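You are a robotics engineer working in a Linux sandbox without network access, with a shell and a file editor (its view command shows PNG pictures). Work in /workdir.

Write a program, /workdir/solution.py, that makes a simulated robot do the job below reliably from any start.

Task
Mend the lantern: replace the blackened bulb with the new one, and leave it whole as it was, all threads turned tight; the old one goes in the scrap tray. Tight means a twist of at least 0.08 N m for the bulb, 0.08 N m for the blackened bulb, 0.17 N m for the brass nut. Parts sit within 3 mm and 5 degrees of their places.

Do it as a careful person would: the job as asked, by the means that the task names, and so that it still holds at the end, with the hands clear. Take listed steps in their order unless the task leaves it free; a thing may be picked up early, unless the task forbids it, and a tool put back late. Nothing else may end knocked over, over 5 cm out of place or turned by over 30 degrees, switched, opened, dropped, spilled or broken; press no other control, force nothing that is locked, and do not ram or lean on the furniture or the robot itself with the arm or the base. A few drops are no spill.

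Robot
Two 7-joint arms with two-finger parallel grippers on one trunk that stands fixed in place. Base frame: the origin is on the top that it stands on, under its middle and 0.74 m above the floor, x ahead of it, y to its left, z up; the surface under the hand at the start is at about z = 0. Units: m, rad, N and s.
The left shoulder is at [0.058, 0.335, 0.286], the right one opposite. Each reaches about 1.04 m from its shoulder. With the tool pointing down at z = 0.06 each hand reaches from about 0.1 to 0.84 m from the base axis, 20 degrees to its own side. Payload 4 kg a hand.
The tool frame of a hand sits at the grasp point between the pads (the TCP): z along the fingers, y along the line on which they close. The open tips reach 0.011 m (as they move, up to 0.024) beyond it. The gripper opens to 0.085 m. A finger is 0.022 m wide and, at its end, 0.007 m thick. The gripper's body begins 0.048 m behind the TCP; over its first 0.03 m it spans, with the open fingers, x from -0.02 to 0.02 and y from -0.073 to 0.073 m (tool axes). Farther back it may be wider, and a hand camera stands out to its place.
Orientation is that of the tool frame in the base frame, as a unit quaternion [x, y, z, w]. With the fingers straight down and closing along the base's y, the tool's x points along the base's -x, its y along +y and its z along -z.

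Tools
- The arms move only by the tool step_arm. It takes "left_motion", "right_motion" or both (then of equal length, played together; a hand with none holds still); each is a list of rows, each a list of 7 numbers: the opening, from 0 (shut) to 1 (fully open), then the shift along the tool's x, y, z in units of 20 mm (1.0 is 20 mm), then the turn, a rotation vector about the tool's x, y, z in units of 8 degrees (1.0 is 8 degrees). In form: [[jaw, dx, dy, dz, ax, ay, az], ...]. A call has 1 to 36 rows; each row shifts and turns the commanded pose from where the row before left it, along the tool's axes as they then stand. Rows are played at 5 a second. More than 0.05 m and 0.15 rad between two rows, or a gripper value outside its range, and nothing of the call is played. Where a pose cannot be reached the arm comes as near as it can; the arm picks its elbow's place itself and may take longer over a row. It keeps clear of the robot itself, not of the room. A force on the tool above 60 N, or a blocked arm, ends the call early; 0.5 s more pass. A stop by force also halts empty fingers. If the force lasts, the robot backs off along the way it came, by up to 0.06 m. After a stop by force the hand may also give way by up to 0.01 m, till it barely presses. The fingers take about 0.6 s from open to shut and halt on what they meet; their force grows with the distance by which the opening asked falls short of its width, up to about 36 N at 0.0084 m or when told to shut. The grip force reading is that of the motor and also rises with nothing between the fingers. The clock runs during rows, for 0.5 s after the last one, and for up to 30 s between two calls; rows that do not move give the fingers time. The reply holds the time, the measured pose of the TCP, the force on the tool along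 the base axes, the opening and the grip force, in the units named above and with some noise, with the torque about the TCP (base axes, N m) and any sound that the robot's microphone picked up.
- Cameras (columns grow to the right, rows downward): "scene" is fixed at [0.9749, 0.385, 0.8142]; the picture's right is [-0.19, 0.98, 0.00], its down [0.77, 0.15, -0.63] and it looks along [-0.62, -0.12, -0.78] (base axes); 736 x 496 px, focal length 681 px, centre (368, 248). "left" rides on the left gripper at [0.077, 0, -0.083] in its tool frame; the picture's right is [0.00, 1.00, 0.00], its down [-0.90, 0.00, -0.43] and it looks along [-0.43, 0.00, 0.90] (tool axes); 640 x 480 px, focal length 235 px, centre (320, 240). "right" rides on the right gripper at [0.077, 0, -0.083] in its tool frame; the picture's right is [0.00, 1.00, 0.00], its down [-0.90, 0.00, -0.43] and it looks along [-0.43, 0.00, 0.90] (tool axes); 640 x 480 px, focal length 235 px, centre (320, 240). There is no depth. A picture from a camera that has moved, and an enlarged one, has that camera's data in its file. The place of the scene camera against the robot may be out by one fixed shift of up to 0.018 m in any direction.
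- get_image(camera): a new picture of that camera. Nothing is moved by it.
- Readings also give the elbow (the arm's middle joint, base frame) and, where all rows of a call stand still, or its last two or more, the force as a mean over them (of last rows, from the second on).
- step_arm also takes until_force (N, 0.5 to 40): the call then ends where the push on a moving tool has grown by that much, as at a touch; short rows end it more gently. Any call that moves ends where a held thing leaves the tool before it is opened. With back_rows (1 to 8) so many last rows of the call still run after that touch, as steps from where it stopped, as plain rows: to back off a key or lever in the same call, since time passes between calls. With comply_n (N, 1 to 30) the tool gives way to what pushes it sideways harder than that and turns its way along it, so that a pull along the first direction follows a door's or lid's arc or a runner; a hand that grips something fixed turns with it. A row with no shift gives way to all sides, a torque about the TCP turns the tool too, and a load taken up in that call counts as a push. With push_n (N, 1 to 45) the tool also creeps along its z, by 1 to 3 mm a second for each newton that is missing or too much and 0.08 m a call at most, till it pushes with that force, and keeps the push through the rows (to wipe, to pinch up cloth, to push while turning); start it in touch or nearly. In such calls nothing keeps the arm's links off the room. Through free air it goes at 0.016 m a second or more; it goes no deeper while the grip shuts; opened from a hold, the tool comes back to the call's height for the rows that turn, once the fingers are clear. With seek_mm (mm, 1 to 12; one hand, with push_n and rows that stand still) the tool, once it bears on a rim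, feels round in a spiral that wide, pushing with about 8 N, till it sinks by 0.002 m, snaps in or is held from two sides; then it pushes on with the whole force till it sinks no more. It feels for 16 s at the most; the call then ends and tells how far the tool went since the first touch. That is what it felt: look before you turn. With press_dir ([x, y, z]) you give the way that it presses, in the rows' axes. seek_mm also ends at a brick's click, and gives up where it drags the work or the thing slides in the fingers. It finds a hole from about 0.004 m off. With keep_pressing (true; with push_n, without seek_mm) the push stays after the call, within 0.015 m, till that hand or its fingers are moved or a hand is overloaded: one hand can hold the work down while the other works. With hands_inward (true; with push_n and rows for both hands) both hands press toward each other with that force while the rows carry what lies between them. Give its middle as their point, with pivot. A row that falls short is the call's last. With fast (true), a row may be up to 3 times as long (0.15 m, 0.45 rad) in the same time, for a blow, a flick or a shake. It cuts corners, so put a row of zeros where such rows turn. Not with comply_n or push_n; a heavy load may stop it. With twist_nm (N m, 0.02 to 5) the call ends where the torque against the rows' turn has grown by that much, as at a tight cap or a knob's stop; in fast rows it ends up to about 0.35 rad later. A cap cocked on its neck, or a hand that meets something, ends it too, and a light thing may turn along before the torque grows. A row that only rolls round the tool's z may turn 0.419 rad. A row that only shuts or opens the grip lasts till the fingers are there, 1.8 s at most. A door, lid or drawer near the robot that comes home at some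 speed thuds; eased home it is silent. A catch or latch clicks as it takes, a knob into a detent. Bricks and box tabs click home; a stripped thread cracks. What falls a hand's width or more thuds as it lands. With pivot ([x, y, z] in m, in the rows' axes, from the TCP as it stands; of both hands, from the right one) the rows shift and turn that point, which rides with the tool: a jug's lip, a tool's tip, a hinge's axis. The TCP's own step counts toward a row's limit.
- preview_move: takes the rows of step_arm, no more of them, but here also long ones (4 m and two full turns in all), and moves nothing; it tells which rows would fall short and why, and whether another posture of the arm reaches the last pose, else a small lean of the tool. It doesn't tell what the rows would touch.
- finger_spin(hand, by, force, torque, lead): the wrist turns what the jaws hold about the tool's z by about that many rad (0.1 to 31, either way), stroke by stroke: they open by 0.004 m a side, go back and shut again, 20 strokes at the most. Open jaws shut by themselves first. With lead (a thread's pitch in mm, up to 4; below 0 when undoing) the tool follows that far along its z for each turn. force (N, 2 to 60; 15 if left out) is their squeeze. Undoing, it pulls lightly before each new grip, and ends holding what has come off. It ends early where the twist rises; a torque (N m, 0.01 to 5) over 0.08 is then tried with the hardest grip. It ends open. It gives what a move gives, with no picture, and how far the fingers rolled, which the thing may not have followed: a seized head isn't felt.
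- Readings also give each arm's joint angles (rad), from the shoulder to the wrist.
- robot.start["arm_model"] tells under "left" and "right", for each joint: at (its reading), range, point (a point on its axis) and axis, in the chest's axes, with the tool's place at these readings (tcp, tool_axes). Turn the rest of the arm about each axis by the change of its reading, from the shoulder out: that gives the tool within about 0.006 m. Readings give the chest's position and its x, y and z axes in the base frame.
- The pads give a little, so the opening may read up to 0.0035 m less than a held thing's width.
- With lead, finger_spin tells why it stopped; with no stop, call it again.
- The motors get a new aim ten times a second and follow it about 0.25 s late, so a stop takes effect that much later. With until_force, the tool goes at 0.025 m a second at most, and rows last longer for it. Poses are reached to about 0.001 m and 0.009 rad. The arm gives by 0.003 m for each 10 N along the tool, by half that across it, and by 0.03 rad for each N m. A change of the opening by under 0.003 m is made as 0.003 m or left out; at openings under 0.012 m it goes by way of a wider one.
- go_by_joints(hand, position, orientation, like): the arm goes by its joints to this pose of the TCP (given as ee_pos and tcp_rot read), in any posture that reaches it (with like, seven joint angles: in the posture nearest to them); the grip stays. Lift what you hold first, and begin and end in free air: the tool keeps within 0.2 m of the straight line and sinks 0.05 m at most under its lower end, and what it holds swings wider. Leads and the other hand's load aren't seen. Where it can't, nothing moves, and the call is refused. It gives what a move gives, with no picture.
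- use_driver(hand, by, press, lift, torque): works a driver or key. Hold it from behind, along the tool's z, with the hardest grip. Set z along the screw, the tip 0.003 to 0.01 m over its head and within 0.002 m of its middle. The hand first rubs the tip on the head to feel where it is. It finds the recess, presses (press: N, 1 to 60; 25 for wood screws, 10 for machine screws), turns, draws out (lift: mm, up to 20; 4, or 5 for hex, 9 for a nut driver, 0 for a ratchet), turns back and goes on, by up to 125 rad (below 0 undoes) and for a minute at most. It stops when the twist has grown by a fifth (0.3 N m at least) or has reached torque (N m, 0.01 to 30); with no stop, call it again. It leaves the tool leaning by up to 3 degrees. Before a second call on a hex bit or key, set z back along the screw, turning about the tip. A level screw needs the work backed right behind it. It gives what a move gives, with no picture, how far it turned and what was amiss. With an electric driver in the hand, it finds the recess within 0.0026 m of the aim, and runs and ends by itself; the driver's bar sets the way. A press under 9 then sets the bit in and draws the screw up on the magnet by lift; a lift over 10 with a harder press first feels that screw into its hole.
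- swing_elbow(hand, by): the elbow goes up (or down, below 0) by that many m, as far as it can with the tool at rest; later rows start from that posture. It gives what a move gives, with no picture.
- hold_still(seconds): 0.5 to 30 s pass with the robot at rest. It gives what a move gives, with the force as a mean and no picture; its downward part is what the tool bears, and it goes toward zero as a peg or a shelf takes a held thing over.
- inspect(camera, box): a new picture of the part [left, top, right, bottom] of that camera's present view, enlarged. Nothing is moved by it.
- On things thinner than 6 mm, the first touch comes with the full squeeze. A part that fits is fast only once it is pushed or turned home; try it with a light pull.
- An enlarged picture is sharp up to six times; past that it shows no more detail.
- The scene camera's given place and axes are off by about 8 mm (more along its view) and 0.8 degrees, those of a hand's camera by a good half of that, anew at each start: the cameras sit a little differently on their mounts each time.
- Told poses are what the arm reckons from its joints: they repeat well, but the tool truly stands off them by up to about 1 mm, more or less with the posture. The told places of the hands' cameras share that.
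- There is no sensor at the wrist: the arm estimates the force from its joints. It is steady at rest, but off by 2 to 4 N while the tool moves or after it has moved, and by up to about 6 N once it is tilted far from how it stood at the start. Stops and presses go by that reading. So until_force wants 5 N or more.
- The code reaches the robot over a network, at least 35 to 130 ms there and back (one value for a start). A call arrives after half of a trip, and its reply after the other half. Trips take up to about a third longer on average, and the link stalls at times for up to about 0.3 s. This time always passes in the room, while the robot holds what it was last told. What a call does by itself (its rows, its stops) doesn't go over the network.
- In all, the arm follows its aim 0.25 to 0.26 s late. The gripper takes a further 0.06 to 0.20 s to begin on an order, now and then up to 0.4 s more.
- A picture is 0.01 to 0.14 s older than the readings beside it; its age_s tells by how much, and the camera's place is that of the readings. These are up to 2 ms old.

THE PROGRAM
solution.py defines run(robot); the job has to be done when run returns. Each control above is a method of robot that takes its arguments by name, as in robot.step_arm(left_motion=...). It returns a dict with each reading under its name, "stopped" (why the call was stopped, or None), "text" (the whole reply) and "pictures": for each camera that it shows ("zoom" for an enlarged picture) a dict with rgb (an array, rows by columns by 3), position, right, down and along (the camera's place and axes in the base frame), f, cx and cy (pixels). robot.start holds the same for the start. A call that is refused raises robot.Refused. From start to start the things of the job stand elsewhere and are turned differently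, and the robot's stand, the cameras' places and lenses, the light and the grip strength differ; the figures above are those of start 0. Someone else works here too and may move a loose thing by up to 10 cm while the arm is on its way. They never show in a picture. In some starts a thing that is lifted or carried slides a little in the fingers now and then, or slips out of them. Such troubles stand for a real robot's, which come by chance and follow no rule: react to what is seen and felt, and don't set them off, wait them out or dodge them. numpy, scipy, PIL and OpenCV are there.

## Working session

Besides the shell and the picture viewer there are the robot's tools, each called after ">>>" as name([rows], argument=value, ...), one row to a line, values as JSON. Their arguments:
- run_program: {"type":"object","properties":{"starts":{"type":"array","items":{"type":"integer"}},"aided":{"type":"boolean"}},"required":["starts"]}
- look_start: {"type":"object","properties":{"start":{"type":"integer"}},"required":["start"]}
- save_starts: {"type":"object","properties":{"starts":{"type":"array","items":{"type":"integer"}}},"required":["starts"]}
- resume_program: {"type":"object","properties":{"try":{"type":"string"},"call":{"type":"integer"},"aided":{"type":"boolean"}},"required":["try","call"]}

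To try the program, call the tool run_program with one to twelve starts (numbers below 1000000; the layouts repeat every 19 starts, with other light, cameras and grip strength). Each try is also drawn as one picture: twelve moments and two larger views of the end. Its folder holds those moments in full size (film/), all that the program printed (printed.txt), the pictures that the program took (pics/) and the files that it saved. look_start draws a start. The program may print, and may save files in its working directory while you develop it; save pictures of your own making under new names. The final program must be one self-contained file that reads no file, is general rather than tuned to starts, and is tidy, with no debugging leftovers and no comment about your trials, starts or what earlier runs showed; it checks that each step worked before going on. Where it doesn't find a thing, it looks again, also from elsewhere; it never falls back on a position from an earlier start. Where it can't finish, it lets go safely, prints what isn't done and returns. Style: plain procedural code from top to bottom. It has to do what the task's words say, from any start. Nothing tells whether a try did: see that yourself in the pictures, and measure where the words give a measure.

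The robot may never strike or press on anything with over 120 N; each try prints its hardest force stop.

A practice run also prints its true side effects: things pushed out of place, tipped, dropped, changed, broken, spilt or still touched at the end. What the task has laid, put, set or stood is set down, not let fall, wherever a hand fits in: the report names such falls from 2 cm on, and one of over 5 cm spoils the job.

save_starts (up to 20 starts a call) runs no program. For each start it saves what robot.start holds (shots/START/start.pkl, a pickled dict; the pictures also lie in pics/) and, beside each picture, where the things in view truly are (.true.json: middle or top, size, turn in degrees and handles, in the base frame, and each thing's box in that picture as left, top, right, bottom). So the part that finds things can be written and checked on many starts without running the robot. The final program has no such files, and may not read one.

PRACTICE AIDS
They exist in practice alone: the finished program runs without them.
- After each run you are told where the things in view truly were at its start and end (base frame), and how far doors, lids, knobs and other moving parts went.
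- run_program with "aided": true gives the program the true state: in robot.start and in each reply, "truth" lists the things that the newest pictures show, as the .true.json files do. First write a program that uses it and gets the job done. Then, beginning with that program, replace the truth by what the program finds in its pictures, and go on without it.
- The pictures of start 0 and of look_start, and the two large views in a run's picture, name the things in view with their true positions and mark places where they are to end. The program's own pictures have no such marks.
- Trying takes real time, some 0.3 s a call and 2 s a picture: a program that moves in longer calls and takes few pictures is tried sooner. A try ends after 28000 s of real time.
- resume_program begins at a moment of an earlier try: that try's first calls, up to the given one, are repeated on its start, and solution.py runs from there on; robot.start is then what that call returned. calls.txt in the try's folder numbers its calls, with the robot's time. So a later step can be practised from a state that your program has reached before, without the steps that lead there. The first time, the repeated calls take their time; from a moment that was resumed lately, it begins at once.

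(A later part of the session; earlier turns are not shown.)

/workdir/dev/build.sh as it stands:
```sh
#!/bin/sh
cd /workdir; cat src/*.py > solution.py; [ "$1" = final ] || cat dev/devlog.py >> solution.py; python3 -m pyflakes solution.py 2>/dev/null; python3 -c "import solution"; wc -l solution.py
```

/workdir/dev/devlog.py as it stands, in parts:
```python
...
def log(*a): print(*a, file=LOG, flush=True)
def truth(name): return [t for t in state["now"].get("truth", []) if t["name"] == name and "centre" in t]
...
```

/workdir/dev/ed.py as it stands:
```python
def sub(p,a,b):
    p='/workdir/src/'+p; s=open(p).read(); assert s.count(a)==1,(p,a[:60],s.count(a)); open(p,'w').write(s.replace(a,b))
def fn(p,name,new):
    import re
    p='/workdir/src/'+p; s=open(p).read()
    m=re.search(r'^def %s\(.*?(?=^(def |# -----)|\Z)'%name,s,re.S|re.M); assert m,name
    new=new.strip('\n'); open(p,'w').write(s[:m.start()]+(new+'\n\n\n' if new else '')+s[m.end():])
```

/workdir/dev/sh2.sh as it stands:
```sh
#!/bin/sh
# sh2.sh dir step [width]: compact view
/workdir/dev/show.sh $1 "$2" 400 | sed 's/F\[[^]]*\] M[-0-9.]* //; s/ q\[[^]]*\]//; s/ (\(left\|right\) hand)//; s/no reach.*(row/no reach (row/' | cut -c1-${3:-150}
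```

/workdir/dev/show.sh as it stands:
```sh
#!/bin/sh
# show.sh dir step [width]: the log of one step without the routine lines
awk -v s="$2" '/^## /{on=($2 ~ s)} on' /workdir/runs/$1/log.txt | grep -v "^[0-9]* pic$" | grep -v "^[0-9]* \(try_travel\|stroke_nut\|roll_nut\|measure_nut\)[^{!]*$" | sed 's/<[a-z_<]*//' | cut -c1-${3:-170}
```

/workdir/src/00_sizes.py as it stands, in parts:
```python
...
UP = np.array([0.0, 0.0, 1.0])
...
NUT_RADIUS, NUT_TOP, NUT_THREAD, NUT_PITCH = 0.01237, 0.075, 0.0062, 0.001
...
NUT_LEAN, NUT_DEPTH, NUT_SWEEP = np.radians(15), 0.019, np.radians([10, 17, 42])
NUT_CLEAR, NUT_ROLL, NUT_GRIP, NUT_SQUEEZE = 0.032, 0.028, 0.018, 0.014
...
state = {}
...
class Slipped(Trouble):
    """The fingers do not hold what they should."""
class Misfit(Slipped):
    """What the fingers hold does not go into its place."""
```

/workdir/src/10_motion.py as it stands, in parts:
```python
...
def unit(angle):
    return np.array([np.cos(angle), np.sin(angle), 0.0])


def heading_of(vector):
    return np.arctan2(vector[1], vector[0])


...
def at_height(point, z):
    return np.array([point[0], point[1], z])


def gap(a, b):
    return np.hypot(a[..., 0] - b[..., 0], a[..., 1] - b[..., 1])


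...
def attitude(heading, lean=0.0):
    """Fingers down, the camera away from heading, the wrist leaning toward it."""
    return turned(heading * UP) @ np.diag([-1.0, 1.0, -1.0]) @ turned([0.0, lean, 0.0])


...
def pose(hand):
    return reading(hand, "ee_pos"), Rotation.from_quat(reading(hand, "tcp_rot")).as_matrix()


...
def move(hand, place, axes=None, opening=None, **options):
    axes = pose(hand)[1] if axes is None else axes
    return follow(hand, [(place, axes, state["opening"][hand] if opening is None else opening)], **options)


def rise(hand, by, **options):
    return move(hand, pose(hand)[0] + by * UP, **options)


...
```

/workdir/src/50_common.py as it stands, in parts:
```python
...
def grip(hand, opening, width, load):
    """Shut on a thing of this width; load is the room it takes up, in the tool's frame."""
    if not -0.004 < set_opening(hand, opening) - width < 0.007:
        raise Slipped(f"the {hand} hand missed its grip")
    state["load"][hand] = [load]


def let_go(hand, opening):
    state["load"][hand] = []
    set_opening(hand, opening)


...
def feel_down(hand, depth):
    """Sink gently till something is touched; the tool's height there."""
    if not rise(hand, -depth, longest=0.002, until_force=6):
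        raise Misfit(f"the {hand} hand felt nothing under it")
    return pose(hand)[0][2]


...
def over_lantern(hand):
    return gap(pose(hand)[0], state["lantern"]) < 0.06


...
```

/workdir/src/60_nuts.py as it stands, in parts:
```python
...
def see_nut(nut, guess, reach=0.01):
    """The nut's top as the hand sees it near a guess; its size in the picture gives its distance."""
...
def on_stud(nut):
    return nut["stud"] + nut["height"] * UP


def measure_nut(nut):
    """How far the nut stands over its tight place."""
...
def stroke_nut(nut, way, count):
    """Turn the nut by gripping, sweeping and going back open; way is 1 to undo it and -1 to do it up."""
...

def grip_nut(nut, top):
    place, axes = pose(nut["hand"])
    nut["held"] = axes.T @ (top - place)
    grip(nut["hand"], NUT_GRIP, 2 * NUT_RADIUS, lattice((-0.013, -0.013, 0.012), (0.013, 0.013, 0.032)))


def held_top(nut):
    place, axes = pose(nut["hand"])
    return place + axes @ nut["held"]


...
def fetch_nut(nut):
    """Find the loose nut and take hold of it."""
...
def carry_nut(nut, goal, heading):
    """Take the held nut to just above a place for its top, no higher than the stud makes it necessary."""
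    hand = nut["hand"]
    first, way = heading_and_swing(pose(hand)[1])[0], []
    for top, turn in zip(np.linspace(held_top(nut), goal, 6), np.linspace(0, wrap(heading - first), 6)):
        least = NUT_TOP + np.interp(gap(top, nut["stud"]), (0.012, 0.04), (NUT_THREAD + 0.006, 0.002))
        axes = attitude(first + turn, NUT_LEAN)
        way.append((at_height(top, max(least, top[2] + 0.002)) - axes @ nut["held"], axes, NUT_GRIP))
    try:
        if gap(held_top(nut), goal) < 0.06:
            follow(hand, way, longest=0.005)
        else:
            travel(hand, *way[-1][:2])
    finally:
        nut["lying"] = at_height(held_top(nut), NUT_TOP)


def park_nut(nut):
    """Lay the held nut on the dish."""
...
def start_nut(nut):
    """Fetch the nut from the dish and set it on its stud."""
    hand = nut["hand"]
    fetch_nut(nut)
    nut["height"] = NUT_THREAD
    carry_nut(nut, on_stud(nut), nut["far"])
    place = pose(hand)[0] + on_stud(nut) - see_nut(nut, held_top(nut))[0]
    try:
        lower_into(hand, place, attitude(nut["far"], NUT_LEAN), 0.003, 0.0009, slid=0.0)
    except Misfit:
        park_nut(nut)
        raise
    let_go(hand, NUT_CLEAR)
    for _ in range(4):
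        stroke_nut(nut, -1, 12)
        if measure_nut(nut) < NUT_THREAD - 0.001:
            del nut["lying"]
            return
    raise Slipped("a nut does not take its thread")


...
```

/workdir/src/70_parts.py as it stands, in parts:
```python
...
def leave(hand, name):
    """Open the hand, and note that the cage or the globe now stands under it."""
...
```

```bash
cd /workdir && cat > dev/nutland.py <<'EOF'
import sys,re,glob
for d in sorted(sum([glob.glob('runs/%s_start*'%r) for r in sys.argv[1:]],[])):
    try: L=open(d+'/log.txt').read().split('\n')
    except: continue
    out=[];step='';nut={}; forces=[]
    for l in L:
        if l.startswith('##'): step=l.split()[1]; out.append('|') if step=='put_back_nut' else None
        for m in re.finditer(r'\{(nut\d) \[\s*(-?\d+)\s+(-?\d+)\s+(-?\d+)\] y-?\d+ t\d+ hand\[([^\]]*)\]',l): last=(int(m[4]),float(m[5].split()[2]))
        m=re.match(r'\d+ (\S+) [lr] t\d+ (\S+) (\S+) (\S+) .* w([\d.]+)/(\d+)',l)
        if not m: continue
        if 'grip_nut' in m[1]: forces.append(int(m[6]))
        if step=='put_back_nut' and m[1].startswith('feel_down<land'): out.append('%s:%d/%.1f'%(m[4],*last))
    print(d[5:],forces,' '.join(out)[:200])
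EOF
python3 dev/nutland.py 029 030 031 032 033; dev/sh2.sh 033_start99 "put_back_nut" 230 | tail -42
```

```text
029_start45 [19, 22, 20, 20] | 95.7:73/23.0 | 94.2:73/21.3
029_start59 [26, 26] 
029_start60 [25, 25, 25, 25, 26, 24] | 94.2:73/21.6 | | | | | |
029_start61 [43, 35, 35, 44] | 95.8:73/23.4 | 94.2:73/21.9
029_start62 [22, 22, 0] 
029_start64 [29, 36, 35, 28] | 95.1:73/22.3 | 94.6:73/22.4
029_start65 [36, 32, 36, 32] | 95.0:73/22.2 | 95.4:73/23.3
029_start66 [33, 32, 33, 32] | 96.2:75/21.7 96.2:75/21.7 94.3:73/21.8 | 94.8:73/22.0
029_start67 [39, 39, 39, 39] | 94.8:73/22.2 | 95.1:73/22.2
029_start69 [34, 34] 
029_start70 [20, 21, 20, 20] | 94.8:73/22.1 | 93.8:73/21.8
029_start76 [24, 25, 26, 25] | 93.9:73/21.6 | 94.5:73/21.9
030_start39 [42, 38, 38, 42] | 94.9:73/22.6 | 94.8:73/22.4
030_start49 [40, 40, 39, 40] | 94.6:73/21.8 | 94.8:73/22.2
030_start59 [20, 26, 27, 20] | 95.4:73/22.7 | 94.9:73/22.7
030_start60 [25, 25] 
030_start62 [22, 23, 22] 
030_start69 [39, 35, 34, 38] | 94.7:73/22.0 | 94.6:73/22.7
030_start71 [25, 25, 25, 25] | 95.1:73/22.5 | 94.6:73/22.1
030_start72 [34, 26, 26, 34] | 94.8:73/22.2 | 94.9:73/22.7
030_start73 [25, 24, 23, 25] | 95.6:73/23.1 | 94.8:73/22.3
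030_start74 [19, 18, 20, 21] | 95.2:73/22.5 | 94.7:73/22.7
030_start75 [22, 23, 22, 22] | 94.4:73/21.8 | 94.5:73/22.1
030_start82 [40, 39, 40, 40] | 95.4:73/23.0 | 94.7:73/22.4
031_start77 [27, 20, 20, 26] | 95.0:73/22.1 | 95.2:73/22.9
031_start78 [27, 24, 21, 27] | 95.5:73/23.0 | 94.4:73/22.4
031_start79 [23, 22, 23, 23] | 95.4:73/22.6 | 95.1:73/22.6
031_start80 [26, 26, 26, 26] | 95.1:73/22.6 | 95.4:73/23.0
031_start81 [33, 30, 30, 30] | 95.2:73/22.6 | 94.2:73/22.0
031_start83 [22, 23, 23, 23] | 94.8:73/22.2 | 96.2:73/24.3
031_start84 [29, 34, 30, 30] | 95.2:73/22.6 | 94.3:73/21.7
031_start85 [44, 44, 43] | | | | | | | |
031_start86 [32, 36, 33, 32] | 94.8:73/22.4 | 95.4:73/22.7
031_start87 [28, 23, 24, 28] | 95.1:73/22.8 | 93.4:73/21.2
031_start88 [22, 18, 18, 20] | 94.3:73/21.9 | 94.8:73/22.3
031_start95 [28, 32, 29, 28] | 95.4:73/22.7 | 94.6:73/22.3
032_start114 [34, 33, 33, 34, 34] | 95.9:73/23.9 | 95.1:73/22.5
032_start85 [35, 34, 36, 35] | 94.8:73/22.0 | 94.8:73/22.5
032_start89 [40, 32] 
032_start90 [34, 27, 27, 30] | 94.8:73/22.2 | 93.8:73/21.1
032_start91 [19, 22, 22, 21] | 94.4:73/21.9 | 94.5:73/21.8
032_start92 [27, 24, 20, 28] | 95.7:73/23.3 | 94.0:73/21.9
032_start93 [26, 27, 26, 22] | 95.8:73/23.1 | 95.0:73/22.8
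032_start94 [35, 35, 35, 44, 35, 39, 35] | | 94.2:73/21.7 | 104.0:74/29.2 103.8:74/28.8 104.0:74/29.0 103.9:74/28.9 103.9:74/28.9 103.7:74/28.6 103.8:74/28.9 103.8:74/28.5 105.6:76/28.3 103.8:74/28.7 | 100.1:76/23.6 100.1:76/23.6 100.2:76/23
032_start96 [30, 29, 30, 26] | 94.6:73/22.1 | 95.2:73/23.0
032_start97 [26, 26, 26, 25] | 95.6:73/22.8 | 94.0:73/21.4
032_start98 [39, 43, 39, 38] | 95.0:73/22.6 | 95.7:75/21.4 93.8:73/21.3
032_start99 [20, 19] 
033_start114 [25, 29, 26, 29] | 94.9:73/22.7 | 96.5:75/22.2 95.5:73/22.8
033_start6 [26, 26, 26, 26] | 94.7:73/22.8 | 95.1:73/22.7
033_start89 [40, 40, 40, 40] | 94.9:73/22.3 | 94.8:73/22.4
033_start99 [19, 19, 20] | 96.4:73/23.9 97.1:73/24.4 97.6:73/25.1 98.2:73/25.6 99.2:73/26.6 99.3:73/26.8 98.9:73/26.4 98.7:73/26.1 99.3:73/26.9 99.0:73/26.6 99.1:73/26.6 99.3:74/25.8 100.6:75/26.2 101.4:76/25.9 101.4:76/25.9 
464 feel_down r t953 294.5 -441.1 101.4 y-88 l15 w23.7/18 e-1 !row 3: force {nut1 [ 294 -436   76] y93 t11 hand[-1.5 -0.2 25.9]}
465 land r t954 294.6 -441.3 102.5 y-88 l15 w23.7/18 e-1 {nut1 [ 294 -436   77] y93 t11 hand[-1.4 -0.4 26. ]}
466 land r t955 293.1 -440.0 102.0 y-87 l15 w23.7/18 e-1 {nut1 [ 293 -434   76] y93 t12 hand[-1.   0.3 26.7]}
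467 land r t955 294.0 -439.6 102.9 y-88 l15 w23.7/18 e-1 {nut1 [ 294 -434   77] y93 t11 hand[-1.2  0.3 26.5]}
468 land r t956 293.2 -440.0 102.6 y-87 l15 w23.7/17 e-1 {nut1 [ 293 -434   77] y93 t11 hand[-0.8  0.1 26.3]}
469 feel_down r t957 293.3 -440.4 101.4 y-87 l15 w23.7/18 e-1 !row 3: force {nut1 [ 293 -435   76] y93 t11 hand[-1.3 -0.  25.9]}
470 land r t958 293.4 -440.3 102.5 y-87 l15 w23.7/18 e-1 {nut1 [ 293 -435   77] y93 t11 hand[-1.4 -0.1 26. ]}
471 land r t959 294.6 -441.2 102.3 y-87 l15 w23.7/18 e-1 {nut1 [ 295 -435   76] y93 t11 hand[-0.8  0.7 27. ]}
472 feel_down r t960 294.4 -441.2 101.2 y-87 l15 w23.7/17 e-1 !row 3: force {nut1 [ 295 -436   76] y93 t11 hand[-1.5  0.9 25.7]}
473 land r t961 294.4 -440.9 102.3 y-87 l15 w23.7/18 e-1 {nut1 [ 294 -435   77] y93 t11 hand[-0.8 -0.1 26. ]}
474 land r t962 295.2 -439.7 102.4 y-87 l15 w23.7/17 e-1 {nut1 [ 295 -434   77] y93 t11 hand[-1.3  0.1 26. ]}
475 feel_down r t963 295.4 -440.0 101.4 y-87 l15 w23.7/17 e-1 !row 3: force {nut1 [ 295 -434   76] y93 t11 hand[-1.  -0.1 26.1]}
476 land r t964 295.3 -440.0 102.1 y-87 l15 w23.7/18 e-1 {nut1 [ 295 -434   77] y93 t11 hand[-0.9  0.  25.8]}
477 land r t965 294.5 -441.3 102.1 y-87 l15 w23.7/18 e-2 {nut1 [ 295 -436   76] y93 t10 hand[-1.6  0.5 26.6]}
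478 feel_down r t966 293.9 -441.0 98.9 y-87 l15 w23.7/18 e-2 !row 4: force {nut1 [ 294 -436   73] y93 t1 hand[-1.9  0.1 26.3]}
479 land r t967 293.9 -441.2 102.7 y-87 l15 w23.7/18 e-2 {nut1 [ 294 -436   77] y93 t1 hand[-1.6  0.1 26.2]}
480 land r t968 294.3 -442.5 102.6 y-87 l15 w23.7/18 e-1 {nut1 [ 294 -437   77] y93 t2 hand[-1.3  0.1 26.2]}
481 land r t968 293.4 -443.0 102.4 y-87 l15 w23.7/18 e-1 {nut1 [ 293 -438   77] y93 t1 hand[-1.7 -0.3 25.8]}
482 land r t969 293.5 -441.9 101.9 y-87 l15 w23.7/18 e-1 {nut1 [ 293 -436   77] y93 t1 hand[-0.7 -0.3 25.6]}
483 feel_down r t970 293.9 -441.8 100.4 y-87 l15 w23.7/18 e-2 !row 3: force {nut1 [ 294 -435   75] y93 t1 hand[-0.   0.3 26.3]}
484 land r t971 293.8 -441.8 102.3 y-87 l15 w23.7/18 e-1 {nut1 [ 294 -435   77] y93 t1 hand[ 0.   0.6 26.2]}
485 land r t972 293.8 -441.9 102.2 y-87 l15 w23.7/18 e-1
486 land r t973 295.0 -441.6 102.1 y-88 l15 w23.7/18 e-1 {nut1 [ 295 -435   77] y93 t1 hand[-0.1  0.3 26. ]}
487 land r t974 294.0 -440.4 102.5 y-87 l15 w23.7/18 e-2 {nut1 [ 294 -434   77] y93 t1 hand[-0.6  0.2 26.3]}
488 feel_down r t975 294.3 -441.4 100.2 y-87 l15 w23.7/18 e-2 !row 4: force {nut1 [ 294 -435   73] y93 t1 hand[-0.9 -0.1 27.9]}
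489 land r t976 294.1 -440.0 102.1 y-87 l15 w23.7/18 e-2 {nut1 [ 294 -434   75] y93 t1 hand[-1.3  0.1 27.7]}
490 land r t976 295.8 -443.2 103.0 y-87 l15 w23.7/18 e-2 {nut1 [ 296 -437   76] y93 t1 hand[-1.1  0.4 27.7]}
491 land r t977 294.4 -442.0 101.6 y-87 l15 w23.7/18 e-1 {nut1 [ 294 -436   74] y93 t0 hand[-1.4  0.1 28.2]}
492 land r t978 295.7 -442.9 102.4 y-87 l15 w23.7/18 e-2 {nut1 [ 296 -437   75] y94 t1 hand[-1.3  0.5 28. ]}
493 feel_down r t979 295.9 -443.0 102.0 y-87 l15 w23.7/18 e-2 !row 3: force {nut1 [ 296 -437   75] y94 t0 hand[-1.1  0.3 27.6]}
494 land r t980 295.9 -443.0 102.0 y-87 l15 w23.7/17 e-2
495 land r t981 294.5 -441.0 103.0 y-87 l15 w23.7/17 e-2 {nut1 [ 294 -435   76] y93 t0 hand[-1.1 -0.3 27.6]}
496 feel_down r t982 294.0 -441.0 100.1 y-87 l15 w23.7/18 e-2 !row 4: force {nut1 [ 294 -435   73] y93 t0 hand[-1.1  0.2 27.7]}
497 carry_nut r t984 280.6 -450.8 97.7 y-78 l15 w17.7/0 e-2 !row 5: the held thing left the tool {nut1 [ 276 -442   68] y98 t80 hand[ 1.5 -2.6 31.2]}
  RAISE put_back_nut Slipped('the right hand lost what it held') ['start_nut', 'park_nut', 'carry_nut', 'follow']
498 _run_code r t985 280.5 -450.8 97.6 y-78 l15 w17.7/0 e-2
## put_back_nut at call 498 t985
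499 set_opening r t986 280.5 -450.8 97.5 y-78 l15 w31.5/0 e-2 {nut1 [ 274 -443   68] y105 t90 hand[ 1.  -4.7 30.8]}
  RAISE see_nut Slipped('a nut is not where it should be')
  RAISE find Trouble('a nut is not to be seen')
  RAISE put_back_nut Trouble('a nut is not to be seen') ['start_nut', 'fetch_nut', 'wrapped', 'find']
516 set_opening r t1000 291.6 -452.1 338.9 y152 l0 w43.7/0 e0
```

```bash
cd /workdir && python3 - <<'EOF'
import sys; sys.path.insert(0,'dev')
from ed import *
fn('50_common.py','lower_into','''def move_exactly(hand, place, axes):
    for _ in range(3):
        if gap(pose(hand)[0], place) > 0.0003:
            move(hand, place, axes)


def lower_into(hand, place, axes, rim, spacing):
    """Lower the held thing, which may have slid down in the fingers, into its seat; while it lands on the rim, try round about.

    The search goes widest along the pads, for that is the way in which a thing swings between them.
    """
    def land(offset):
        over = min(landings, default=place[2] + 0.008) + rim + 0.003
        rise(hand, over - pose(hand)[0][2], longest=0.005)
        move_exactly(hand, at_height(place + offset, over), axes)
        return feel_down(hand, over - place[2] + 0.012)

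    if move(hand, place + (rim + 0.011) * UP, axes, until_force=8):
        raise Misfit("a part catches on the way to its seat")
    across = unit(heading_of(axes[:, 1]))
    steps = sorted(((a + b % 2 / 2, 0.87 * b) for a in range(-5, 5) for b in range(-2, 3)), key=lambda s: np.hypot(s[0], 2 * s[1]))
    offsets = [spacing * (a * np.cross(across, UP) + b * across) for a, b in steps[:13]]
    landings = []
    for offset in offsets:
        landings.append(land(offset))
        if min(landings) < place[2] + 0.45 * rim or np.ptp(landings) > 0.6 * rim:
            if landings[-1] < min(landings) + 0.3 * rim or land(offsets[np.argmin(landings)]) < min(landings) + 0.3 * rim:
                return
    raise Misfit("a part does not go into its seat")
''')
fn('60_nuts.py','start_nut','''def set_on_stud(nut):
    """Lower the held nut, aiming anew from each picture, till it shows right on its stud."""
    hand = nut["hand"]
    carry_nut(nut, on_stud(nut), nut["far"])
    for _ in range(5):
        place = pose(hand)[0] + on_stud(nut) - see_nut(nut, held_top(nut))[0]
        move_exactly(hand, place + 0.006 * UP, attitude(nut["far"], NUT_LEAN))
        feel_down(hand, 0.015)
        if np.linalg.norm(see_nut(nut, on_stud(nut))[0] - on_stud(nut)) < 0.0016:
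            return
        rise(hand, 0.006, longest=0.002)
    park_nut(nut)
    raise Misfit("a nut does not go onto its stud")


def start_nut(nut):
    """Fetch the nut from the dish and turn it till it has taken its thread."""
    fetch_nut(nut)
    nut["height"] = NUT_THREAD
    set_on_stud(nut)
    let_go(nut["hand"], NUT_CLEAR)
    for _ in range(4):
        stroke_nut(nut, -1, 12)
        if measure_nut(nut) < NUT_THREAD - 0.001:
            del nut["lying"]
            return
    raise Slipped("a nut does not take its thread")
''')
sub('60_nuts.py','grip(nut["hand"], NUT_GRIP, 2 * NUT_RADIUS','grip(nut["hand"], NUT_SQUEEZE, 2 * NUT_RADIUS')
sub('60_nuts.py','axes @ nut["held"], axes, NUT_GRIP))','axes @ nut["held"], axes, NUT_SQUEEZE))')
EOF
dev/build.sh; dev/sh2.sh 032_start94 "put_back_nut" 200 | grep -v " land " | sed -n 1,200p | grep -v -E "tighten_nut|set_opening|roll_nut|stroke_nut" | head -70
```

```text
1693 solution.py
## put_back_nut at call 354 t830
  = see_nut ([ 0.257  -0.4615  0.0719], [ 0.257  -0.4616  0.0718], 0.01239)
  = find [ 0.257  -0.4615  0.0719]
360 close_in r t836 259.8 -466.6 110.8 y-61 l15 w31.5/0 e5
361 close_in r t838 259.3 -465.7 84.6 y-62 l15 w31.5/0 e2
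363 carry_nut r t841 285.0 -448.3 101.5 y-83 l14 w16.7/0 e-0 !row 11: the held thing left the tool {cage [ 248 -388  120] y-45 t0 hand[ 66.8 -29.8  -1.4]} {nut1 [ 277 -450   64] y98 t0 hand[-10.1  -7.
  RAISE put_back_nut Slipped('the right hand lost what it held') ['put_back_nut', 'start_nut', 'carry_nut', 'follow']
364 _run_code r t843 284.8 -448.3 101.5 y-83 l14 w16.7/0 e-1
## put_back_nut at call 364 t843
  = see_nut ([ 0.2771 -0.4505  0.0716], [ 0.2769 -0.4493  0.075 ], 0.01207)
  = see_nut ([ 0.2766 -0.4503  0.0723], [ 0.2766 -0.4506  0.0716], 0.01244)
  = find [ 0.2766 -0.4503  0.0723]
376 close_in r t852 276.6 -455.5 110.7 y-96 l15 w31.5/0 e0
377 close_in r t854 275.6 -454.9 85.1 y-96 l15 w31.5/0 e-0
379 carry_nut r t857 293.8 -440.9 99.9 y-87 l15 w24.9/44 e-0 {nut1 [ 294 -436   79] y107 t0 hand[-0.7  0.4 21.5]}
380 pic {nut1 [ 293 -436   79] y107 t0 hand[-0.7 -0.6 21.5]}
  = see_nut ([ 0.2936 -0.4361  0.0865], [ 0.2936 -0.4359  0.0871], 0.01230)
381 lower_into r t858 294.6 -440.6 100.9 y-87 l15 w24.9/44 e-0 {nut1 [ 294 -435   80] y107 t0 hand[ 0.  -0.4 21.6]}
386 feel_down r t862 294.3 -440.7 94.2 y-87 l15 w24.9/44 e-0 !row 5: force {nut1 [ 294 -436   73] y107 t0 hand[-1.  -0.1 21.7]}
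  = see_nut ([ 0.2942 -0.4359  0.08  ], [ 0.2941 -0.4354  0.0812], 0.01224)
  = measure_nut 0.00503
  = see_nut ([ 0.2943 -0.4359  0.0764], [ 0.2941 -0.4344  0.08  ], 0.01197)
  = measure_nut 0.00135
  = see_nut ([ 0.2941 -0.4359  0.0752], [ 0.294  -0.4354  0.0764], 0.01224)
  = measure_nut 0.00017
  = see_nut ([ 0.2941 -0.4357  0.075 ], [ 0.2941 -0.4356  0.0752], 0.01236)
  = measure_nut 0.00002
458 do_up_nut r t1026 294.3 -441.1 127.9 y-87 l15 w31.9/0 e-2
## put_back_nut at call 458 t1026
  = see_nut ([ 0.2387 -0.3156  0.0724], [ 0.2387 -0.3156  0.0723], 0.01226)
  = find [ 0.2387 -0.3156  0.0724]
467 close_in l t1040 236.1 -311.9 111.3 y117 l15 w31.9/0 e-5
468 close_in l t1041 236.4 -310.5 85.5 y118 l15 w31.9/0 e-5
470 carry_nut l t1045 207.4 -335.1 100.4 y94 l15 w23.6/27 e3 {nut0 [ 208 -338   71] y57 t9 hand[-4.8 -0.2 29.2]}
  = see_nut ([ 0.2087 -0.3408  0.0823], [ 0.2086 -0.3428  0.0873], 0.01172)
472 lower_into l t1047 194.6 -339.3 106.7 y93 l15 w23.6/27 e4 {nut0 [ 195 -339   76] y53 t31 hand[-8.2 -0.7 29.6]}
475 feel_down l t1051 200.3 -336.8 104.0 y93 l15 w23.6/27 e4 !row 4: force
480 feel_down l t1056 200.5 -337.2 103.8 y93 l15 w23.6/27 e4 !row 6: force {nut0 [ 201 -337   74] y53 t31 hand[-7.8 -0.5 28.8]}
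483 feel_down l t1059 200.1 -336.6 104.0 y93 l15 w23.6/27 e4 !row 7: force {nut0 [ 200 -337   74] y53 t30 hand[-7.5  0.2 29. ]}
488 feel_down l t1064 200.6 -336.8 103.9 y93 l15 w23.6/27 e4 !row 7: force {nut0 [ 201 -337   74] y53 t31 hand[-7.7 -0.4 28.9]}
493 feel_down l t1070 199.8 -336.9 103.9 y93 l15 w23.6/27 e4 !row 7: force {nut0 [ 200 -337   74] y53 t32 hand[-7.6 -0.2 28.9]}
498 feel_down l t1075 201.5 -337.3 103.7 y93 l15 w23.6/27 e4 !row 7: force {nut0 [ 202 -337   74] y53 t31 hand[-8.1 -0.3 28.6]}
503 feel_down l t1081 198.7 -336.8 103.8 y93 l15 w23.6/27 e4 !row 6: force {nut0 [ 199 -337   74] y53 t31 hand[-7.4 -0.2 28.9]}
506 feel_down l t1084 200.3 -338.2 103.8 y93 l15 w23.6/27 e4 !row 6: force {nut0 [ 200 -337   74] y51 t35 hand[-8.9  0.1 28.5]}
511 feel_down l t1089 201.0 -334.9 105.6 y93 l15 w23.6/27 e5 !row 7: force {nut0 [ 201 -334   76] y52 t34 hand[-8.7 -0.1 28.3]}
516 feel_down l t1094 200.7 -336.4 103.8 y93 l15 w23.6/27 e5 !row 7: force {nut0 [ 201 -336   74] y53 t30 hand[-8.2 -0.4 28.7]}
  RAISE see_nut Slipped('a nut is not where it should be')
  RAISE measure_nut Slipped('a nut is not where it should be')
  RAISE put_back_nut Slipped('a nut is not where it should be') ['wrapped', 'measure_nut', 'wrapped', 'see_nut']
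527 _run_code l t1131 200.9 -337.6 94.8 y93 l15 w32.5/0 e4
## put_back_nut at call 527 t1131
529 no reach (row 6: the arm would meet the other arm; short by 0.094 m and 0.0 rad; no clear posture reaches the last pose from here; it does with the tool turned by [-0.244, -0.07, -0.052] rad about
530 no reach (row 6: the arm would meet the other arm; short by 0.0 m and 0.314 rad; no clear posture reaches the last pose from here; it does with the tool turned by [-0.244, -0.07, -0.052] rad about
532 straighten l t1135 182.7 -255.1 359.1 y93 l15 w32.5/0 e5
533 straighten l t1137 166.1 -76.1 359.8 y105 l0 w32.5/0 e3
534 no reach (row 9: the arm would meet the other arm; short by 0.004 m and 0.017 rad; no clear posture reaches the last pose from here; it does with the tool turned by [-0.244, -0.07, -0.052] rad abo
535 no reach (row 16: joint 7 at its end (1 is at the shoulder); short by 0.017 m and 0.262 rad; no clear posture reaches the last pose from here; it does with the tool turned by [-0.244, -0.07, -0.05
  = see_nut ([ 0.2195 -0.3122  0.0769], [ 0.2196 -0.3115  0.075 ], 0.01242)
  = find [ 0.2195 -0.3122  0.0769]
543 close_in l t1144 219.6 -306.7 113.7 y89 l15 w32.5/0 e6
544 close_in l t1146 219.5 -307.3 90.3 y89 l15 w32.5/0 e7
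546 carry_nut l t1150 200.9 -338.3 101.1 y93 l15 w24.3/39 e5 {nut0 [ 201 -340   76] y-22 t15 hand[-4.8 -0.1 24.7]}
  = see_nut ([ 0.2017 -0.3439  0.0884], [ 0.2017 -0.3436  0.0877], 0.01232)
548 lower_into l t1150 200.3 -337.2 101.3 y93 l15 w24.3/39 e5 {nut0 [ 200 -339   76] y-22 t15 hand[-4.9  0.5 24.9]}
553 feel_down l t1155 201.0 -336.9 100.1 y93 l15 w23.9/37 e5 !row 3: force {nut0 [ 201 -338   76] y-16 t12 hand[-5.1 -0.1 23.6]}
557 feel_down l t1159 200.7 -337.6 100.1 y93 l15 w23.9/37 e5 !row 7: force {nut0 [ 200 -339   76] y-16 t11 hand[-5.   0.7 23.6]}
560 feel_down l t1163 201.0 -335.9 100.2 y93 l15 w23.9/36 e5 !row 7: force {nut0 [ 201 -337   76] y-16 t11 hand[-5.3 -0.  23.6]}
564 feel_down l t1168 202.6 -337.5 100.3 y94 l15 w23.9/37 e5 !row 7: force {nut0 [ 202 -339   76] y-16 t11 hand[-4.9  0.6 23.9]}
569 feel_down l t1173 200.5 -337.5 100.1 y94 l15 w23.9/37 e5 !row 7: force {nut0 [ 200 -339   76] y-16 t11 hand[-4.9  0.6 23.6]}
574 feel_down l t1178 202.0 -336.4 99.9 y94 l15 w23.9/37 e5 !row 7: force {nut0 [ 202 -338   76] y-16 t11 hand[-4.7  0.1 23.5]}
```

```bash
cd /workdir && python3 - <<'EOF'
import sys; sys.path.insert(0,'dev')
from ed import *
fn('60_nuts.py','set_on_stud','''def set_on_stud(nut):
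    """Lower the held nut, aiming anew from each picture, till it shows right on its stud; if it has slid far, lay it back."""
    hand = nut["hand"]
    carry_nut(nut, on_stud(nut), nut["far"])
    for _ in range(5):
        top = see_nut(nut, held_top(nut), 0.014)[0]
        if np.linalg.norm(top - held_top(nut)) > 0.0045:
            break
        move_exactly(hand, pose(hand)[0] + on_stud(nut) - top + 0.006 * UP, attitude(nut["far"], NUT_LEAN))
        feel_down(hand, 0.015)
        if np.linalg.norm(see_nut(nut, on_stud(nut))[0] - on_stud(nut)) < 0.0016:
            return
        rise(hand, 0.006, longest=0.002)
    note_hold(nut, see_nut(nut, held_top(nut), 0.014)[0] - 0.004 * UP)
    park_nut(nut)
    raise Misfit("a nut does not go onto its stud")
''')
sub('60_nuts.py','''def grip_nut(nut, top):
    place, axes = pose(nut["hand"])
    nut["held"] = axes.T @ (top - place)
''','''def note_hold(nut, top):
    place, axes = pose(nut["hand"])
    nut["held"] = axes.T @ (top - place)


def grip_nut(nut, top):
    note_hold(nut, top)
''')
EOF
dev/build.sh; cat dev/probe.sh; ls dev
```

```text
1700 solution.py
#!/bin/sh
# probe.sh file.py: solution.py = sources + logger + file (which redefines run or job)
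cd /workdir; cat src/*.py dev/devlog.py dev/probe_head.py $1 > solution.py; python3 -c "import solution"
build.sh
bulbs.py
devlog.py
ed.py
kin.py
last.sh
lib0.py
lib1.py
lib2.py
mont.py
moves.py
nutland.py
off.py
probe.sh
probe_head.py
resume.py
sh2.sh
show.sh
slides.py
stance.py
t1.py
tight.py
util.py
```

```bash
cd /workdir && cat dev/probe_head.py; cat > /tmp/p_cage.py <<'EOF'

# practice only: let the cage go a little over its seat, to exercise the recovery grip
_set_aside = set_aside
_rng = np.random.default_rng(int(abs(hash(str(np.random.rand()))) % 1000))
def set_aside(hand, name):
    if name == "cage" and over_lantern(hand) and state.get("drops", 0) < 5:
        k = state["drops"] = state.get("drops", 0) + 1
        rise(hand, 0.018, longest=0.003, until_force=15)
        side = unit(state["outward"] + np.pi / 2) * _rng.choice([-1, 1]) * _rng.uniform(0.002, 0.004) + unit(state["outward"]) * _rng.uniform(-0.002, 0.002)
        move(hand, pose(hand)[0] + side + 0.002 * UP)
        log("  DROP", k, side)
        leave(hand, name)
        log("  NOW", truth("wire cage"))
        raise Slipped("let go for practice")
    return _set_aside(hand, name)
EOF
dev/probe.sh /tmp/p_cage.py
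```

```text
def restore(robot, path):
    keep = _pickle.load(open("/workdir/runs/" + path, "rb"))
    start = keep.pop("start"); state.update(keep)
    class R:
        def __getattr__(s, k): return getattr(robot, k)
    state["robot"] = R(); state["robot"].start = start
    state["now"] = {**start, **dict(robot.start)}
```

>>> run_program(starts=[99,83,94,133,121,122], aided=true)

```text
start 99: the program ran to its end; ended at 1342 s after 654 calls; force stops 0; side effects: none; picture: runs/034_start99/film.png
truly, at the start (base frame, m): glass globe middle [0.247, -0.389, 0.103], turned -45.0 degrees; wire cage middle [0.247, -0.389, 0.12], turned -45.0 degrees; bulb middle [0.425, -0.669, 0.016], turned -6.0 degrees; brass nut middle [0.201, -0.342, 0.067], turned -45.0 degrees; brass nut middle [0.294, -0.436, 0.067], turned -45.0 degrees; blackened bulb middle [0.247, -0.389, 0.098], turned -45.0 degrees; scrap tray top [0.463, -0.517, 0.004], turned 140.0 degrees; leaflet middle [0.418, -0.147, 0.133], turned -56.0 degrees; scrap tray middle [0.463, -0.517, 0.015], turned -40.0 degrees; bulb block middle [0.299, -0.57, 0.012], turned -82.0 degrees
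truly, at the end (base frame, m): glass globe middle [0.248, -0.389, 0.103], turned -7.0 degrees; wire cage middle [0.248, -0.388, 0.12], turned -45.0 degrees; brass nut middle [0.201, -0.342, 0.067], turned 61.0 degrees; brass nut middle [0.294, -0.436, 0.067], turned 113.0 degrees; blackened bulb middle [0.454, -0.511, 0.021], turned -36.0 degrees; scrap tray top [0.463, -0.517, 0.004], turned 140.0 degrees; bulb block middle [0.299, -0.57, 0.012], turned -82.0 degrees; leaflet middle [0.418, -0.147, 0.133], turned -56.0 degrees
Trying again: let go for practice.
Trying again: let go for practice.
Trying again: let go for practice.
Trying again: the globe has been moved.
The lantern is mended.

start 83: the program ran to its end; ended at 1459 s after 696 calls; force stops 0; side effects: none; picture: runs/034_start83/film.png
truly, at the start (base frame, m): glass globe middle [0.247, -0.389, 0.103], turned -45.0 degrees; wire cage middle [0.247, -0.389, 0.12], turned -45.0 degrees; bulb middle [0.229, -0.595, 0.016], turned 74.0 degrees; brass nut middle [0.201, -0.342, 0.067], turned -45.0 degrees; brass nut middle [0.294, -0.436, 0.067], turned -45.0 degrees; blackened bulb middle [0.247, -0.389, 0.098], turned -45.0 degrees; scrap tray top [0.523, -0.555, 0.004], turned 142.0 degrees; leaflet middle [0.477, -0.215, 0.133], turned -53.0 degrees; scrap tray middle [0.523, -0.555, 0.015], turned -38.0 degrees; bulb block middle [0.392, -0.625, 0.012], turned -27.0 degrees
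truly, at the end (base frame, m): glass globe middle [0.248, -0.389, 0.103], turned -46.0 degrees; wire cage middle [0.248, -0.39, 0.12], turned -45.0 degrees; brass nut middle [0.201, -0.342, 0.067], turned 6.0 degrees; brass nut middle [0.294, -0.436, 0.067], turned 114.0 degrees; blackened bulb middle [0.518, -0.557, 0.021], turned 118.0 degrees; scrap tray top [0.523, -0.555, 0.004], turned 142.0 degrees; bulb block middle [0.392, -0.625, 0.012], turned -27.0 degrees; scrap tray middle [0.523, -0.555, 0.015], turned -38.0 degrees
Trying again: let go for practice.
Trying again: let go for practice.
Trying again: let go for practice.
Trying again: let go for practice.
The lantern is mended.

start 94: the program ran to its end; ended at 1420 s after 414 calls; force stops 0; side effects: none; picture: runs/034_start94/film.png
truly, at the start (base frame, m): glass globe middle [0.247, -0.389, 0.103], turned -45.0 degrees; wire cage middle [0.247, -0.389, 0.12], turned -45.0 degrees; bulb middle [0.356, -0.714, 0.016], turned -104.0 degrees; brass nut middle [0.201, -0.342, 0.067], turned -45.0 degrees; brass nut middle [0.294, -0.436, 0.067], turned -45.0 degrees; blackened bulb middle [0.247, -0.389, 0.098], turned -45.0 degrees; scrap tray top [0.449, -0.522, 0.004], turned 136.0 degrees; scrap tray middle [0.449, -0.522, 0.015], turned -44.0 degrees; bulb block middle [0.319, -0.625, 0.012], turned -28.0 degrees; leaflet middle [0.52, -0.254, 0.133], turned -38.0 degrees
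truly, at the end (base frame, m): glass globe middle [0.247, -0.389, 0.103], turned -45.0 degrees; wire cage middle [0.248, -0.389, 0.12], turned -45.0 degrees; bulb middle [0.356, -0.714, 0.016], turned -104.0 degrees; brass nut middle [0.201, -0.342, 0.067], turned -152.0 degrees; brass nut middle [0.294, -0.436, 0.067], turned -45.0 degrees; blackened bulb middle [0.247, -0.389, 0.098], turned -45.0 degrees; scrap tray top [0.449, -0.522, 0.004], turned 136.0 degrees; bulb block middle [0.319, -0.625, 0.012], turned -28.0 degrees; scrap tray middle [0.449, -0.522, 0.015], turned -44.0 degrees
Trying again: the left hand lost what it held.
Stopped: a nut does not come off. Not done: taking off the near nut, taking off the far nut, taking off the cage, taking off the globe, laying the blackened bulb in the tray, screwing the new bulb tight, putting back the globe, putting back the cage, screwing the far nut tight, screwing the near nut tight.

start 133: the program ran to its end; ended at 1356 s after 651 calls; force stops 0; side effects: none; picture: runs/034_start133/film.png
truly, at the start (base frame, m): glass globe middle [0.389, 0.248, 0.103], turned 45.0 degrees; wire cage middle [0.389, 0.248, 0.12], turned 45.0 degrees; bulb middle [0.488, 0.386, 0.016], turned 7.0 degrees; brass nut middle [0.342, 0.201, 0.067], turned 45.0 degrees; brass nut middle [0.436, 0.294, 0.067], turned 45.0 degrees; blackened bulb middle [0.389, 0.248, 0.098], turned 45.0 degrees; scrap tray top [0.567, 0.527, 0.004], turned -126.0 degrees; leaflet middle [0.277, 0.534, 0.133], turned 40.0 degrees; bulb block middle [0.565, 0.313, 0.012], turned 70.0 degrees; scrap tray middle [0.567, 0.527, 0.015], turned 54.0 degrees
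truly, at the end (base frame, m): glass globe middle [0.388, 0.247, 0.103], turned 45.0 degrees; wire cage middle [0.389, 0.247, 0.12], turned -135.0 degrees; bulb middle [0.389, 0.248, 0.098], turned -61.0 degrees; brass nut middle [0.342, 0.201, 0.067], turned -105.0 degrees; brass nut middle [0.436, 0.294, 0.067], turned 128.0 degrees; blackened bulb middle [0.565, 0.517, 0.021], turned -14.0 degrees; scrap tray top [0.567, 0.527, 0.004], turned -126.0 degrees; leaflet middle [0.277, 0.534, 0.133], turned 40.0 degrees; bulb block middle [0.565, 0.313, 0.012], turned 70.0 degrees; scrap tray middle [0.567, 0.527, 0.015], turned 54.0 degrees
Trying again: let go for practice.
Trying again: let go for practice.
Trying again: let go for practice.
Trying again: let go for practice.
The lantern is mended.

start 121: the program ran to its end; ended at 1534 s after 734 calls; force stops 0; side effects: none; picture: runs/034_start121/film.png
truly, at the start (base frame, m): glass globe middle [0.247, -0.389, 0.103], turned -45.0 degrees; wire cage middle [0.247, -0.389, 0.12], turned -45.0 degrees; bulb middle [0.229, -0.595, 0.016], turned 74.0 degrees; brass nut middle [0.201, -0.342, 0.067], turned -45.0 degrees; brass nut middle [0.294, -0.436, 0.067], turned -45.0 degrees; blackened bulb middle [0.247, -0.389, 0.098], turned -45.0 degrees; scrap tray top [0.523, -0.555, 0.004], turned 142.0 degrees; leaflet middle [0.477, -0.215, 0.133], turned -53.0 degrees; bulb block middle [0.392, -0.625, 0.012], turned -27.0 degrees; scrap tray middle [0.523, -0.555, 0.015], turned -38.0 degrees
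truly, at the end (base frame, m): glass globe middle [0.247, -0.389, 0.103], turned 46.0 degrees; wire cage middle [0.249, -0.389, 0.12], turned -45.0 degrees; bulb middle [0.247, -0.389, 0.098], turned 32.0 degrees; brass nut middle [0.201, -0.342, 0.067], turned -31.0 degrees; brass nut middle [0.294, -0.436, 0.067], turned 168.0 degrees; blackened bulb middle [0.507, -0.545, 0.02], turned -58.0 degrees; scrap tray top [0.523, -0.555, 0.004], turned 142.0 degrees; bulb block middle [0.392, -0.625, 0.012], turned -27.0 degrees; scrap tray middle [0.523, -0.555, 0.015], turned -38.0 degrees
Trying again: let go for practice.
Trying again: let go for practice.
Trying again: let go for practice.
Trying again: a part does not go into its seat.
The lantern is mended.

start 122: the program ran to its end; ended at 1479 s after 730 calls; force stops 0; side effects: none; picture: runs/034_start122/film.png
truly, at the start (base frame, m): glass globe middle [0.247, -0.389, 0.103], turned -45.0 degrees; wire cage middle [0.247, -0.389, 0.12], turned -45.0 degrees; bulb middle [0.276, -0.586, 0.016], turned 62.0 degrees; brass nut middle [0.201, -0.342, 0.067], turned -45.0 degrees; brass nut middle [0.294, -0.436, 0.067], turned -45.0 degrees; blackened bulb middle [0.247, -0.389, 0.098], turned -45.0 degrees; scrap tray top [0.521, -0.461, 0.004], turned 111.0 degrees; leaflet middle [0.38, -0.1, 0.133], turned -50.0 degrees; scrap tray middle [0.521, -0.461, 0.015], turned -69.0 degrees; bulb block middle [0.342, -0.681, 0.012], turned -43.0 degrees
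truly, at the end (base frame, m): glass globe middle [0.249, -0.389, 0.103], turned -136.0 degrees; wire cage middle [0.248, -0.39, 0.12], turned -45.0 degrees; bulb middle [0.247, -0.389, 0.098], turned -32.0 degrees; brass nut middle [0.201, -0.342, 0.067], turned 94.0 degrees; brass nut middle [0.294, -0.436, 0.067], turned 170.0 degrees; blackened bulb middle [0.515, -0.457, 0.021], turned 112.0 degrees; scrap tray top [0.521, -0.462, 0.004], turned 111.0 degrees; bulb block middle [0.342, -0.681, 0.012], turned -43.0 degrees; leaflet middle [0.38, -0.1, 0.133], turned -50.0 degrees
Trying again: let go for practice.
Trying again: let go for practice.
Trying again: let go for practice.
Trying again: the new bulb has to be laid where it is easier to take.
Trying again: a part does not go into its seat.
The lantern is mended.
```

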